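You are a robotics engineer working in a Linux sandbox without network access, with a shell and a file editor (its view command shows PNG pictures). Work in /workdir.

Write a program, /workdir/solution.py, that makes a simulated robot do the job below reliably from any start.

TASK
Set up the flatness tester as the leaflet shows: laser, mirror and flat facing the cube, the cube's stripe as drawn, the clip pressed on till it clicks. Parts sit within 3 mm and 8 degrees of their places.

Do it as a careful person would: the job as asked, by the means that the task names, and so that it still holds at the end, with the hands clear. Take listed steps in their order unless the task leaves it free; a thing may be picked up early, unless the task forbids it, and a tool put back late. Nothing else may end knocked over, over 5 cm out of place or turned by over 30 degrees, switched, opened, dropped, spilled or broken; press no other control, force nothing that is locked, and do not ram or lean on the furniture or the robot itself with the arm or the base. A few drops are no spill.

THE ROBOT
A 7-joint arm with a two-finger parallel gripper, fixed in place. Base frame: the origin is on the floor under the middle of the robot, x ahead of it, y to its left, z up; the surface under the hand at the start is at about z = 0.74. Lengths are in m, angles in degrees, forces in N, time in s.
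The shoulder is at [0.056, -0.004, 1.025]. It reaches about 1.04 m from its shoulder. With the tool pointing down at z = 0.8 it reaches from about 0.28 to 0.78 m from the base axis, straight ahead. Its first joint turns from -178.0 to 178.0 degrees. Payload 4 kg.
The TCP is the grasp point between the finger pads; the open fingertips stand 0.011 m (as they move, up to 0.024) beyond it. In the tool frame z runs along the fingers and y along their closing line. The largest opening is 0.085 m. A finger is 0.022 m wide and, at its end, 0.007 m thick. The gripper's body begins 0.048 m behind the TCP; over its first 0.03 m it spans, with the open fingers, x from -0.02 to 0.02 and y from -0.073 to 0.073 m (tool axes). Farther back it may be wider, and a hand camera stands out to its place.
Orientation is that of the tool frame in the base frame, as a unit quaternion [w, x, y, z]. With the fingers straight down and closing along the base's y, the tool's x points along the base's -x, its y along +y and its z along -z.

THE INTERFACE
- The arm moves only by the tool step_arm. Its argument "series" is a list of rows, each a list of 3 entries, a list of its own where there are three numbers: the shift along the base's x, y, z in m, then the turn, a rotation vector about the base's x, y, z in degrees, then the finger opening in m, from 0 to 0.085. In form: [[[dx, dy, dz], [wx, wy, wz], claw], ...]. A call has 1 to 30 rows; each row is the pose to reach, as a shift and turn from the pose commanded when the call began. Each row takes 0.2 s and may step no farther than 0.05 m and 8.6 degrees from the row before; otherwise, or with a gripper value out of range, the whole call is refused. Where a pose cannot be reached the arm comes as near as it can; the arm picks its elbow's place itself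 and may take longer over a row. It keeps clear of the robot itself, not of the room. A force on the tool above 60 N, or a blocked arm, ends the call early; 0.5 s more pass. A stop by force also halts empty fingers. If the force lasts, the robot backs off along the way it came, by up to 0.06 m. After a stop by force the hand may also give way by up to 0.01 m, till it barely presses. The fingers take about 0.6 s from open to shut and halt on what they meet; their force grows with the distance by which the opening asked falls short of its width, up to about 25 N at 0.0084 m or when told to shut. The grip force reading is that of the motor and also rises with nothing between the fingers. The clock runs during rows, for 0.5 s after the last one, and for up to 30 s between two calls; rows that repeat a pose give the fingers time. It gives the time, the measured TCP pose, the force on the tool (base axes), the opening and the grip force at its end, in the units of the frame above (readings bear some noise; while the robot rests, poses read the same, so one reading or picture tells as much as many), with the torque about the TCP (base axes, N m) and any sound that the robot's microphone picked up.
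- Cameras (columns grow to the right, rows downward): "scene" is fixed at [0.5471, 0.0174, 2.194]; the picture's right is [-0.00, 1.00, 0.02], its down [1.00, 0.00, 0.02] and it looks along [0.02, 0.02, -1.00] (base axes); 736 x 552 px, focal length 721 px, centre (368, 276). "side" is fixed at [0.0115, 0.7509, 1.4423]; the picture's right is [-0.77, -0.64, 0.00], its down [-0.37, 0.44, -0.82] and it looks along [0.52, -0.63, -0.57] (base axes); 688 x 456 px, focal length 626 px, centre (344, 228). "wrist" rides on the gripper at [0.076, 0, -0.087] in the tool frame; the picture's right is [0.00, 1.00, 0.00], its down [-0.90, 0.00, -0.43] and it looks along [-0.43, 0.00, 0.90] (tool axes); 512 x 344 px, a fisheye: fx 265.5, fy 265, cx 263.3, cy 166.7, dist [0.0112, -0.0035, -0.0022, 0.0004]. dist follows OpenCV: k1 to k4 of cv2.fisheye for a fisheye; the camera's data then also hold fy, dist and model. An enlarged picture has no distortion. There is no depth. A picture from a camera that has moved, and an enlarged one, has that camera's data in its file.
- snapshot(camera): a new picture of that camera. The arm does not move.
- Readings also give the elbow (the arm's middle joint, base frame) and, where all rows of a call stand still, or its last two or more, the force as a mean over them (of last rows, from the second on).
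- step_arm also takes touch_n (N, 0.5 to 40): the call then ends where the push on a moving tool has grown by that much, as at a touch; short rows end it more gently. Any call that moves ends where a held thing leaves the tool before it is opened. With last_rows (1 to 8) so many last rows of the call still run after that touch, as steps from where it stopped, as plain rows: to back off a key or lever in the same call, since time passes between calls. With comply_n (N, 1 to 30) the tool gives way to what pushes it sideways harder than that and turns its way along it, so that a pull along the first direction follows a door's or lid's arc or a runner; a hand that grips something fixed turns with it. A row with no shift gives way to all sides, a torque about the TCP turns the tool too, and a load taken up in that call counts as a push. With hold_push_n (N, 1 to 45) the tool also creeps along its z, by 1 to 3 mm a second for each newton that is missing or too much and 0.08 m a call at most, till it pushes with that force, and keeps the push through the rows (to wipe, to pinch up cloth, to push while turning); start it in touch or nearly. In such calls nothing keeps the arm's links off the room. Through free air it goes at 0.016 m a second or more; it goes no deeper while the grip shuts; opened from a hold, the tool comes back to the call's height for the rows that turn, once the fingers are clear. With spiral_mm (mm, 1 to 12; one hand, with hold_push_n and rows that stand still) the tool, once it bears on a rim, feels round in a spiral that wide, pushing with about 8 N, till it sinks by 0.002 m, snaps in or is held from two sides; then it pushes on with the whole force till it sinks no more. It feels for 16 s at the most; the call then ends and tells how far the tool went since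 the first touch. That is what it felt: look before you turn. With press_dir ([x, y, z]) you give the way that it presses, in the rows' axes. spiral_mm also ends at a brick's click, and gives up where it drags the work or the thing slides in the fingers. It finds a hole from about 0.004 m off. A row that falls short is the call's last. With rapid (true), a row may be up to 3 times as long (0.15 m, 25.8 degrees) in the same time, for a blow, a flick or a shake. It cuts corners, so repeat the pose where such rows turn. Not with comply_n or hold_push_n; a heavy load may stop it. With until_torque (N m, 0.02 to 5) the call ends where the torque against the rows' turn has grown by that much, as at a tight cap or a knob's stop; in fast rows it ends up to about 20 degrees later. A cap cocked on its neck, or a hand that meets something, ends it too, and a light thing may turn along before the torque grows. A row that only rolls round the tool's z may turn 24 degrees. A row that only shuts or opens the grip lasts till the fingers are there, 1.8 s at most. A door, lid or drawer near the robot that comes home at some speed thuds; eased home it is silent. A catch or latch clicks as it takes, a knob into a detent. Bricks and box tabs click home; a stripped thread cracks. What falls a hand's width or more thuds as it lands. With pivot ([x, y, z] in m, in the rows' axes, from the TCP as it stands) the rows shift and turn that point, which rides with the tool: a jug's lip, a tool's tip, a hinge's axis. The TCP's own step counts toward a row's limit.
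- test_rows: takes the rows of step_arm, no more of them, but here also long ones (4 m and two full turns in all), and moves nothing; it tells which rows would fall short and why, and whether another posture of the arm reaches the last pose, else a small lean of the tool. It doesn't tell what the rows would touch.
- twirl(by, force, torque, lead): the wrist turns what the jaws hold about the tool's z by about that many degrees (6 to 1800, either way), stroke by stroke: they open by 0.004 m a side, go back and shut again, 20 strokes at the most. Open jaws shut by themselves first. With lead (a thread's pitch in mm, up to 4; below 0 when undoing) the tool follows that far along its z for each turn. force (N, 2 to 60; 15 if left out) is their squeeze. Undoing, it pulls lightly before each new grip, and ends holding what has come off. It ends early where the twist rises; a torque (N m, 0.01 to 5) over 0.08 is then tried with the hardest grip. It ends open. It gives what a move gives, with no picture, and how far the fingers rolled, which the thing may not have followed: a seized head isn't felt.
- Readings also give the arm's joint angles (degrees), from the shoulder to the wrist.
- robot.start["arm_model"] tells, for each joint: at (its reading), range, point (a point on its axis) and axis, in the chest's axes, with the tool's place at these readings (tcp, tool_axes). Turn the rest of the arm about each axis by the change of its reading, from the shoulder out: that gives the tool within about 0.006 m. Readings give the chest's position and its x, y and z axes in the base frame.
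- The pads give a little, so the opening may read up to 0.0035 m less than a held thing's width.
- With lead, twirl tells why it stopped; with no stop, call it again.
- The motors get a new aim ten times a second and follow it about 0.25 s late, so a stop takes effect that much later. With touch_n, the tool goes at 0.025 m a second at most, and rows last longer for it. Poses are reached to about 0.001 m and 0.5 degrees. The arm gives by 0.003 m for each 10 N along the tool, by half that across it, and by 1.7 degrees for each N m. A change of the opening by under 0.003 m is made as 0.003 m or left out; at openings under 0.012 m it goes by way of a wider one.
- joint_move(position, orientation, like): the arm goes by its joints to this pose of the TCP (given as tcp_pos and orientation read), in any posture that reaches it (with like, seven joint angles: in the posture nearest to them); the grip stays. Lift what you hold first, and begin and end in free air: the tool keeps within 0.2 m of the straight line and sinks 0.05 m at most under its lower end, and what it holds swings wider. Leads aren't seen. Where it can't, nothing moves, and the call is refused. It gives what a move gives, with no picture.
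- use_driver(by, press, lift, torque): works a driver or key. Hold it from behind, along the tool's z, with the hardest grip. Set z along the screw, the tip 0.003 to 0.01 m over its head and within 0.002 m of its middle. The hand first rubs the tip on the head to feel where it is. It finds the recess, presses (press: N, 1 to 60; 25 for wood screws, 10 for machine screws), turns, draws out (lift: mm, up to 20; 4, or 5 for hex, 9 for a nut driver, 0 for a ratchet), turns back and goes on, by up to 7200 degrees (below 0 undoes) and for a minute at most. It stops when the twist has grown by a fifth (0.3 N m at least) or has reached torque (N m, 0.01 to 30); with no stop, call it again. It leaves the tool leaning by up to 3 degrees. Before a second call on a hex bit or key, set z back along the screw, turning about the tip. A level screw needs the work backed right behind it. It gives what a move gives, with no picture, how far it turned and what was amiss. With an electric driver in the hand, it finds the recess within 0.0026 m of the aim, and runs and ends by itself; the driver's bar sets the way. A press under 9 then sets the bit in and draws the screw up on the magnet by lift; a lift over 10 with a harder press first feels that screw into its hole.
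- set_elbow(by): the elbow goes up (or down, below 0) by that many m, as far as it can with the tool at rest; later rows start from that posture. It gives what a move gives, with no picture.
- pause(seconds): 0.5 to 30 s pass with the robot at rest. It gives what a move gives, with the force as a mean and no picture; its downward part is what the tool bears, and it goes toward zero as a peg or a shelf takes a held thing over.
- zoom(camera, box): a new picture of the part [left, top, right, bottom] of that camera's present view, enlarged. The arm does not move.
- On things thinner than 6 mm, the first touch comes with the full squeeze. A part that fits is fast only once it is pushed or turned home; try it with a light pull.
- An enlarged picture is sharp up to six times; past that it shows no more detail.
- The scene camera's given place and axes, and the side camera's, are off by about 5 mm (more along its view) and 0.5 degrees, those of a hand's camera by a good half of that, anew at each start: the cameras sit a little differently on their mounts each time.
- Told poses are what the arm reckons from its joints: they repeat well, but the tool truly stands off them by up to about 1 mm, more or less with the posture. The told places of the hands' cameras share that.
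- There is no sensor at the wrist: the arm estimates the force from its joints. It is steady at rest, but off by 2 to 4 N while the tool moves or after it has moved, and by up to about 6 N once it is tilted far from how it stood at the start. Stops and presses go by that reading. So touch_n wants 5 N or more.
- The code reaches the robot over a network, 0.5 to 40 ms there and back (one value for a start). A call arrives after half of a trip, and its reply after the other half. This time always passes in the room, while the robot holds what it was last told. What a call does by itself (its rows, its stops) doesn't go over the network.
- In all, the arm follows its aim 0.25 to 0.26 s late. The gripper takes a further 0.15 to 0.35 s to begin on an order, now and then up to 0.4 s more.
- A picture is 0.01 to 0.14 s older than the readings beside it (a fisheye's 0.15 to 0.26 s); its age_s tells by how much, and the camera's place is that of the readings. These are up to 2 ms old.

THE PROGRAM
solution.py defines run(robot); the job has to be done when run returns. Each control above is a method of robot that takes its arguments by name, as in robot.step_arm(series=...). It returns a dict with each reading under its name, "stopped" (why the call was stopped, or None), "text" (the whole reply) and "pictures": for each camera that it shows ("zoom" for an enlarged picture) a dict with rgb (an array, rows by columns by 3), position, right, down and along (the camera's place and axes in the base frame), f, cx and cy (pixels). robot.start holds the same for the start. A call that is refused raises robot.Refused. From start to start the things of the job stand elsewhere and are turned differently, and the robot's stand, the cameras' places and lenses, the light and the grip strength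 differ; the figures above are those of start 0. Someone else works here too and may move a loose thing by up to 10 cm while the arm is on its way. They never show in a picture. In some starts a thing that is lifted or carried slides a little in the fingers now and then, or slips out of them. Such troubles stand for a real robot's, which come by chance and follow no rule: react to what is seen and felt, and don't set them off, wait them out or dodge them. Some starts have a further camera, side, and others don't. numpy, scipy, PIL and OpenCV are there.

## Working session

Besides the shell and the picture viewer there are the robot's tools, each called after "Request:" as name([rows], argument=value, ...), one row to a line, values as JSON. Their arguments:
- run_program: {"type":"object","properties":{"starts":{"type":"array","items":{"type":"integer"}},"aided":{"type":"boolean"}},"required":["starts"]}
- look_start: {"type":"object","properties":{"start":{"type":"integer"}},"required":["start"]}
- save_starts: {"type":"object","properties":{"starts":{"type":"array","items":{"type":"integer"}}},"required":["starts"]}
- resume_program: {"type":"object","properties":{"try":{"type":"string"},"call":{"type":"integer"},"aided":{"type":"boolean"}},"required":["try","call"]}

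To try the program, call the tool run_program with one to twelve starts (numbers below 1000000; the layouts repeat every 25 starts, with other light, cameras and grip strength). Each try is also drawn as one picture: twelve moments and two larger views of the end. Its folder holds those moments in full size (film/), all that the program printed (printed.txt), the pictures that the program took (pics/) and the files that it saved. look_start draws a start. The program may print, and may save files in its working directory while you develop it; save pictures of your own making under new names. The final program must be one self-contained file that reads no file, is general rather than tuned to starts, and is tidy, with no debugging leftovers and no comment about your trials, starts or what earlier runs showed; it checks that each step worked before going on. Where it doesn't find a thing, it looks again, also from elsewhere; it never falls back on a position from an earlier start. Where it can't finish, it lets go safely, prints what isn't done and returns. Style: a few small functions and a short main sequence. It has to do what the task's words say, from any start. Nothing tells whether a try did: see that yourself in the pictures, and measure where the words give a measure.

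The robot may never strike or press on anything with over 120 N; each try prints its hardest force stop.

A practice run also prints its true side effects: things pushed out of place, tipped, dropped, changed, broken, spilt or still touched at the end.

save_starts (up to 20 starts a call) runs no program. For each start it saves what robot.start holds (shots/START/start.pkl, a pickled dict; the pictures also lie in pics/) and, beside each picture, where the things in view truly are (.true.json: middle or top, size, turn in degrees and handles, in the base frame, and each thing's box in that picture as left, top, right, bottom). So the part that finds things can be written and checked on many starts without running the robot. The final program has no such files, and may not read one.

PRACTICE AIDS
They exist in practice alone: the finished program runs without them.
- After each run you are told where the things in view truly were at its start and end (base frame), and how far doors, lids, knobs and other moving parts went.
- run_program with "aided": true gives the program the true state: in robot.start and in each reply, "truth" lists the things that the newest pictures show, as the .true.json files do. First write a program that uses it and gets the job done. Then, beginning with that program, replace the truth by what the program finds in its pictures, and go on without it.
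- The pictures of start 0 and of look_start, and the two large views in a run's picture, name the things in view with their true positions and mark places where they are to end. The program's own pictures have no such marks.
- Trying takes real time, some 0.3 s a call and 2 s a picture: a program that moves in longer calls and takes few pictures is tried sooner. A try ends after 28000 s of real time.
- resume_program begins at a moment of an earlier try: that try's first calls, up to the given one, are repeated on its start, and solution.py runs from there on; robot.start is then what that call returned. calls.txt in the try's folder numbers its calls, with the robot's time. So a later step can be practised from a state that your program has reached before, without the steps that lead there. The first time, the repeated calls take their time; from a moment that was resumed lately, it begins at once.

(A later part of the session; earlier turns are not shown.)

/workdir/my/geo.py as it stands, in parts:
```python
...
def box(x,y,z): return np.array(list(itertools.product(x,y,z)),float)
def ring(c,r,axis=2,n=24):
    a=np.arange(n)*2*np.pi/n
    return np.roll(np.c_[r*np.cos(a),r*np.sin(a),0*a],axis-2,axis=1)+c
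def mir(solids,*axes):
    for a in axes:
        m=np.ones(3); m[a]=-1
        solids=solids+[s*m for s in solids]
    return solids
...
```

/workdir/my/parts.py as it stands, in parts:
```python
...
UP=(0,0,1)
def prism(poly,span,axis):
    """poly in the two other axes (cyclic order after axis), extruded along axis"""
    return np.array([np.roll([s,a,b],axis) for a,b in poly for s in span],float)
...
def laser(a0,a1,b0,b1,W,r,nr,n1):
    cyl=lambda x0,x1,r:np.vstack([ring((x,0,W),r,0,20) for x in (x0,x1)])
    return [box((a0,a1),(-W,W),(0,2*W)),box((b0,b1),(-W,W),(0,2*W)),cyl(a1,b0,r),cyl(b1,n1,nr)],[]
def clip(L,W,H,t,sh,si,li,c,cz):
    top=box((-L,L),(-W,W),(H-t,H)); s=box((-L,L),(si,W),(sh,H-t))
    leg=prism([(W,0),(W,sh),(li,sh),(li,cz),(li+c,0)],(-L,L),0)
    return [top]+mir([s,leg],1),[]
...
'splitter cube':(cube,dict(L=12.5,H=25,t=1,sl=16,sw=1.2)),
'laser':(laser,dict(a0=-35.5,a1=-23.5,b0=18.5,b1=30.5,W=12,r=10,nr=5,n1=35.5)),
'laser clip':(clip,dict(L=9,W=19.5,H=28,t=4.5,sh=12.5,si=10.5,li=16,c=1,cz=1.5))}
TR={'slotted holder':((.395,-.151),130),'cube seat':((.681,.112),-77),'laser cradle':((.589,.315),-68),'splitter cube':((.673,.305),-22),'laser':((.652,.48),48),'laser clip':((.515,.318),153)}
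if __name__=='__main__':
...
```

View /workdir/my/m_holder.png

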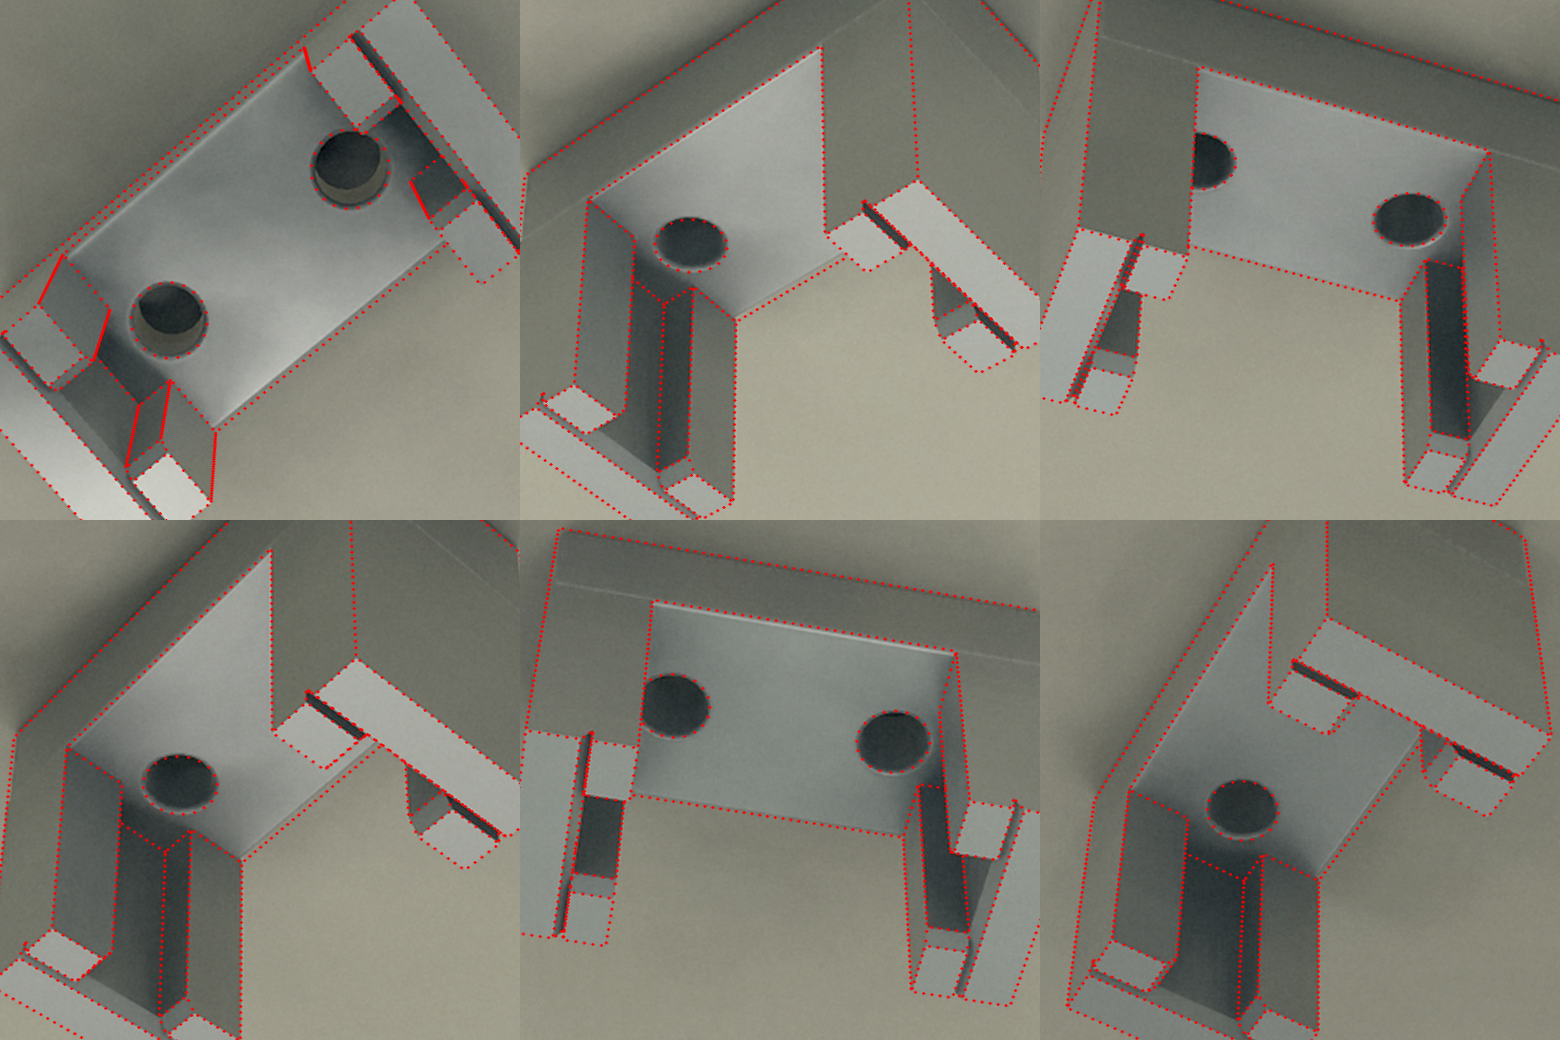

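View /workdir/my/m_cradle.png

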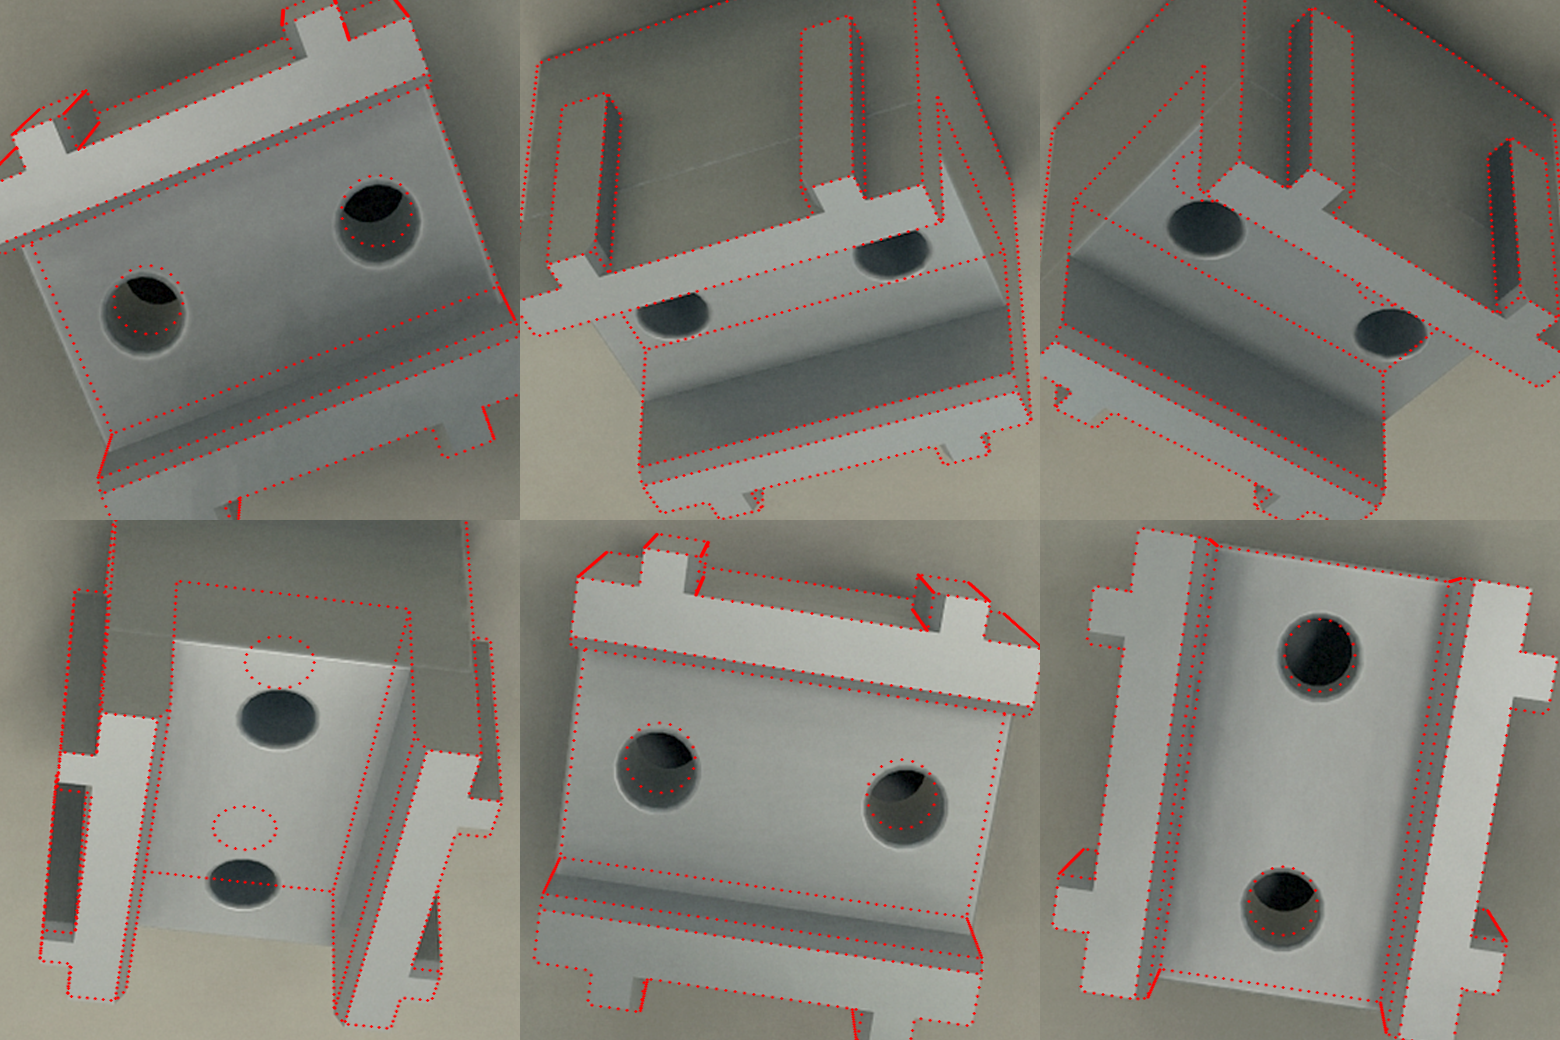

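```bash
cd /workdir/my; (python3 parts.py 'laser cradle' hp B=22 W=16 yi=10.4 r=3.5 rz=12 r1=14| head -1; python3 parts.py 'slotted holder' hp B=10 r=3.5| head -1 ; python3 parts.py 'laser clip' x| head -1 ) & (python3 parts.py 'cube seat' hp B=19.5 r=3.5 | head -1; python3 parts.py 'splitter cube' L | head -1;  python3 parts.py 'laser' W,a0 | head -1); wait; python3 - <<'EOF'
import cv2,numpy as np
ims=[cv2.imread(f'm_{n}.png')[:520] for n in ('seat','laser','clip')]
cv2.imwrite('m1.png',np.vstack(ims))
EOF
```

```text
cube seat {'L': 18.11, 'W': 18.1, 'H': 25.9, 'B': 19.76, 'xi': 12.94, 'yi': 12.92, 'cx': 0.99, 'cz': 1.57, 'r': 3.63, 'hp': 11.0} res 0.127 [0.94, 0.94, 0.95, 0.95, 0.92, 0.93]
laser cradle {'L': 18.94, 'W': 15.97, 'H': 31.48, 'B': 21.39, 'yi': 10.33, 'cx': 1.01, 'cz': 1.53, 'r': 3.5, 'hp': 11.0, 'r0': 9.42, 'r1': 13.98, 'ry': 18.97, 'rz': 11.46, 'rH': 31.49} res 0.164 [0.93, 0.94, 0.92, 0.95, 0.91, 0.88]
splitter cube {'L': 12.5, 'H': 25.13, 't': 1.0, 'sl': 15.61, 'sw': 1.27} res 0.182 [0.98, 0.96, 0.96, 0.92, 0.91, 0.9]
slotted holder {'L': 24.2, 'W': 11.12, 'H': 34.02, 'B': 10.02, 'wi': 18.57, 'ri': 14.57, 'sy': 4.4, 'cx': 0.94, 'cz': 1.58, 'r': 3.65, 'hp': 11.0, 'c2': 1.02} res 0.18 [0.88, 0.93, 0.93, 0.91, 0.94, 0.91, 0.78]
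laser {'a0': -35.5, 'a1': -23.05, 'b0': 17.1, 'b1': 28.36, 'W': 12.0, 'r': 9.78, 'nr': 3.97, 'n1': 35.34} res 0.276 [0.88, 0.78, 0.91, 0.71, 0.73, 0.58]
laser clip {'L': 8.99, 'W': 19.55, 'H': 27.86, 't': 4.97, 'sh': 12.32, 'si': 10.79, 'li': 16.47, 'c': 1.11, 'cz': 2.07} res 0.302 [0.91, 0.96, 0.96, 0.96, 0.84, 0.93]
```

View /workdir/my/m1.png

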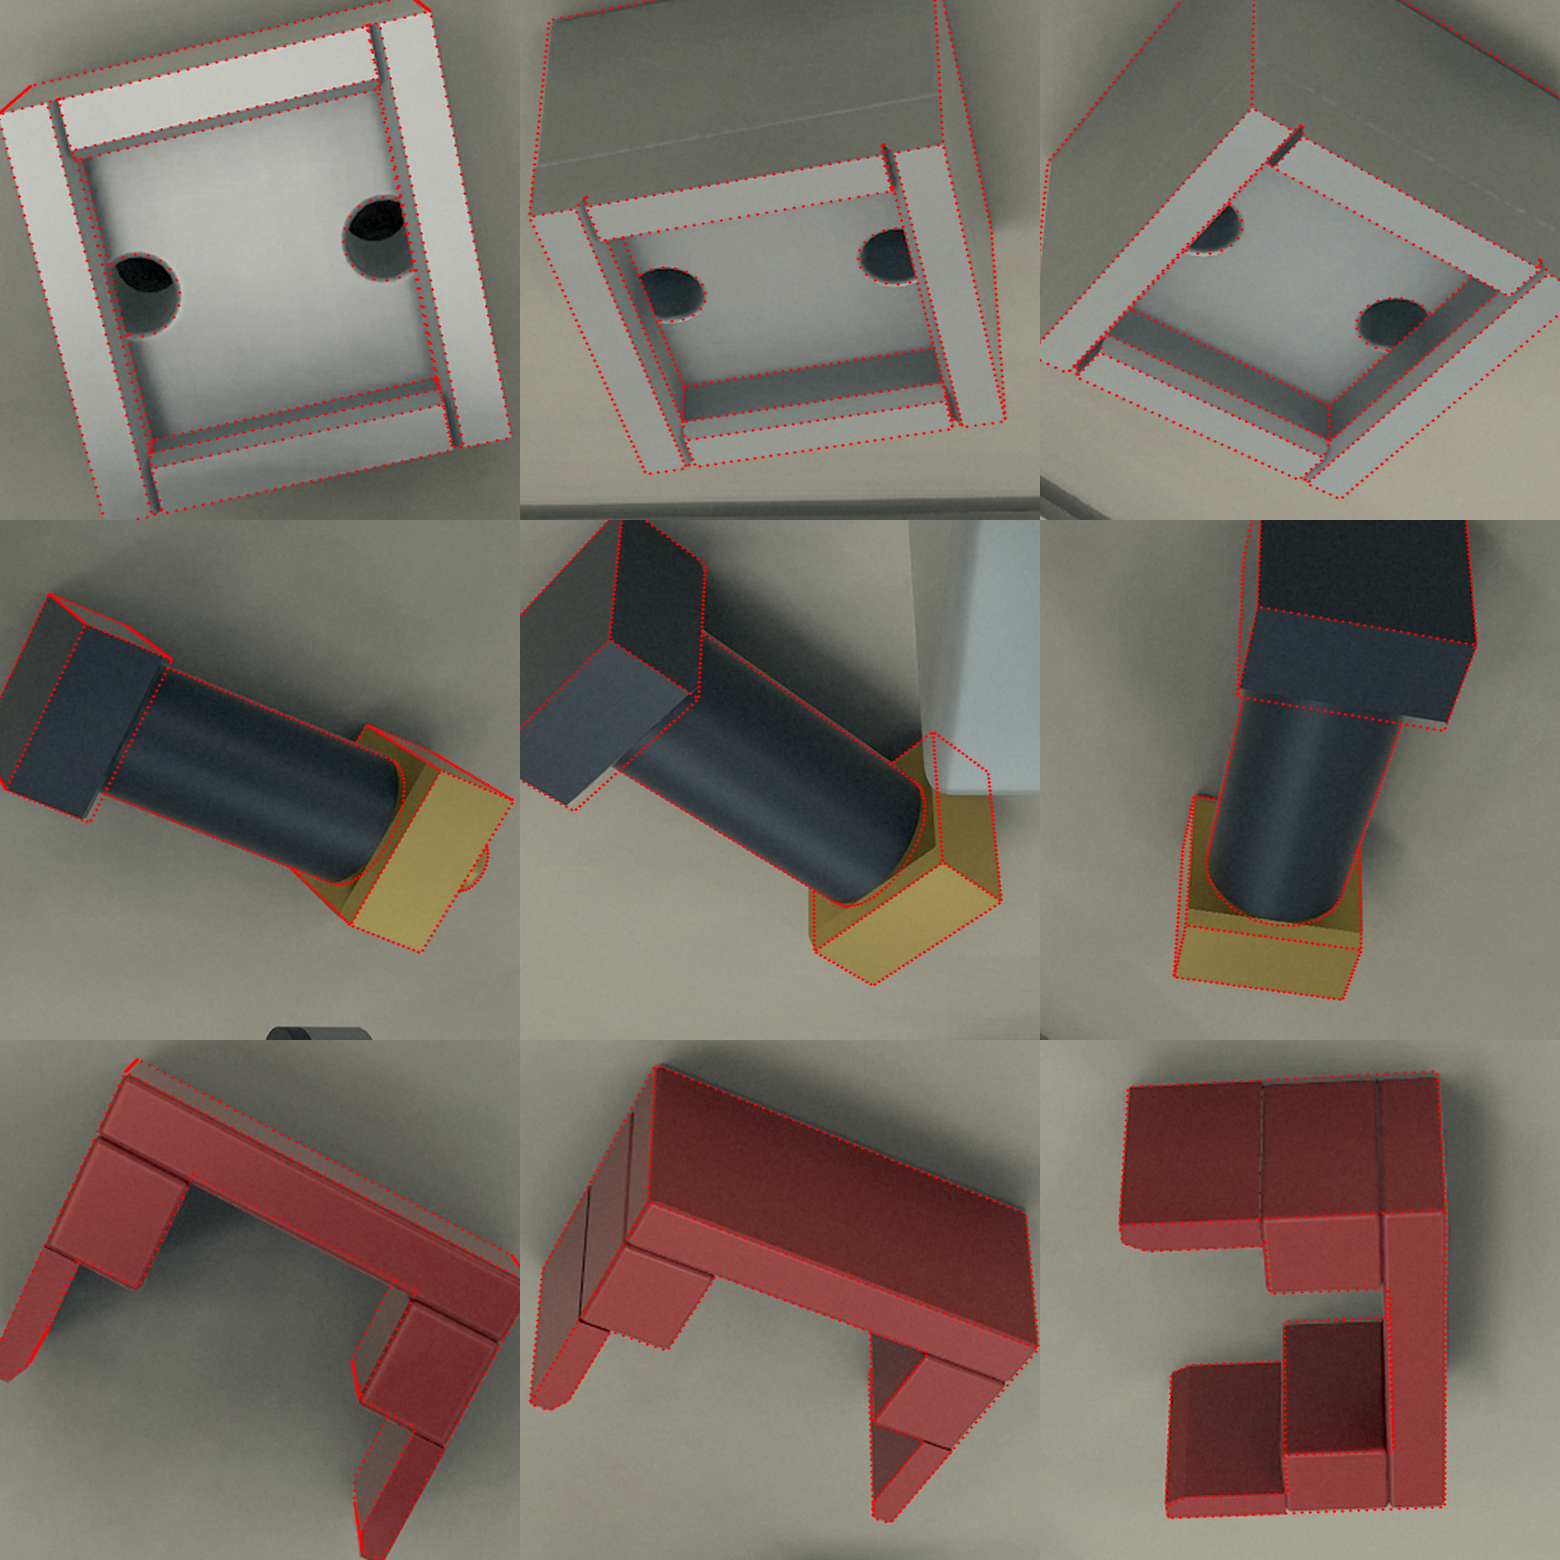

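```bash
cd /workdir/my; python3 - <<'EOF'
s=open('parts.py').read()
s=s.replace("def clip(","""def laser(a0,a1,b1,W,r,nr,n1,cx,cz):
    cyl=lambda x0,x1,r:np.vstack([ring((x,0,W),r,0,20) for x in (x0,x1)])
    blk=lambda o:prism([(0,o),(2*W,o),(2*W,a1+cx),(2*W-cz,a1),(cz,a1),(0,a1+cx)],(-W,W),1)
    return [blk(a0)*[-1,1,1],blk(b1),cyl(-a1,a1,r),cyl(b1,n1,nr)],[]
def cradle(L,W,H,B,yi,cx,cz,r,hp,r0,r1,ry,rz,rH,rc,rcz):
    base=box((-L,L),(-W,W),(0,B))
    wy=prism([(yi,B),(W,B),(W,H),(yi+cx,H),(yi,H-cz)],(-L,L),0)
    rib=prism([(rz,r0),(rz,r1),(rH,r1),(rH,r0+rc),(rH-rcz,r0)],(W,ry),1)
    return [base]+mir([wy],1)+mir([rib],0,1),[(ring((s*hp,0,B),r,n=20),UP) for s in (-1,1)]
def block(L,W,H,y0,y1,y2,y3,pw,pt,top,dz,dr):
    S=[box((-L,L),(-W,W),(0,H))]+[box((-pw,pw),(y-pt,y+pt),(5,top)) for y in (y0,y1,y2,y3)]
    return S,[(ring((0,y-pt-.1,dz),dr,1,28),(0,-1,0)) for y in (y0,y1,y3)]
def clip(""",1)
s=s.replace("dict(a0=-35.5,a1=-23.5,b0=18.5,b1=30.5,W=12,r=10,nr=5,n1=35.5))","dict(a0=32,a1=19.4,b1=32,W=12,r=10,nr=4.5,n1=38.5,cx=1,cz=2)),\n'slotted block':(block,dict(L=25,W=72,H=18,y0=-56.7,y1=-18.9,y2=18.9,y3=56.7,pw=18,pt=4,top=51,dz=27,dr=13))")
s=s.replace("rH=32)","rH=31.5,rc=1,rcz=1.5)").replace("'laser':((.652,.48),48)","'laser':((.6497,.4774),48),'slotted block':((.629,-.111),-86)")
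open('parts.py','w').write(s)
EOF
(python3 parts.py 'laser cradle' hp B=21.5 W=16 yi=10.4 r=3.5 rz=11.5 r1=14| head -1; python3 parts.py 'slotted block' pw | head -1 ) & (python3 parts.py 'laser' W | head -1); wait; python3 - <<'EOF'
import cv2,numpy as np
ims=[cv2.imread(f'm_{n}.png')[a:a+520] for n,a in (('laser',0),('block',0))]
cv2.imwrite('m1.png',np.vstack(ims))
EOF
```

```text
laser {'a0': 31.98, 'a1': 19.55, 'b1': 31.99, 'W': 12.0, 'r': 10.05, 'nr': 4.04, 'n1': 38.94, 'cx': 1.2, 'cz': 2.07} res 0.104 [0.96, 0.91, 0.95, 0.81, 0.84, 0.64]
laser cradle {'L': 18.94, 'W': 15.97, 'H': 31.49, 'B': 21.39, 'yi': 10.33, 'cx': 1.01, 'cz': 1.53, 'r': 3.5, 'hp': 11.0, 'r0': 9.43, 'r1': 13.98, 'ry': 18.97, 'rz': 11.46, 'rH': 31.5, 'rc': 1.01, 'rcz': 1.5} res 0.155 [0.94, 0.95, 0.94, 0.97, 0.92, 0.89]
slotted block {'L': 24.95, 'W': 71.87, 'H': 17.42, 'y0': -56.9, 'y1': -18.91, 'y2': 19.06, 'y3': 57.0, 'pw': 18.0, 'pt': 4.04, 'top': 50.62, 'dz': 26.61, 'dr': 12.55} res 0.072 [0.94, 0.96, 0.93, 0.95, 0.96, 0.98]
```

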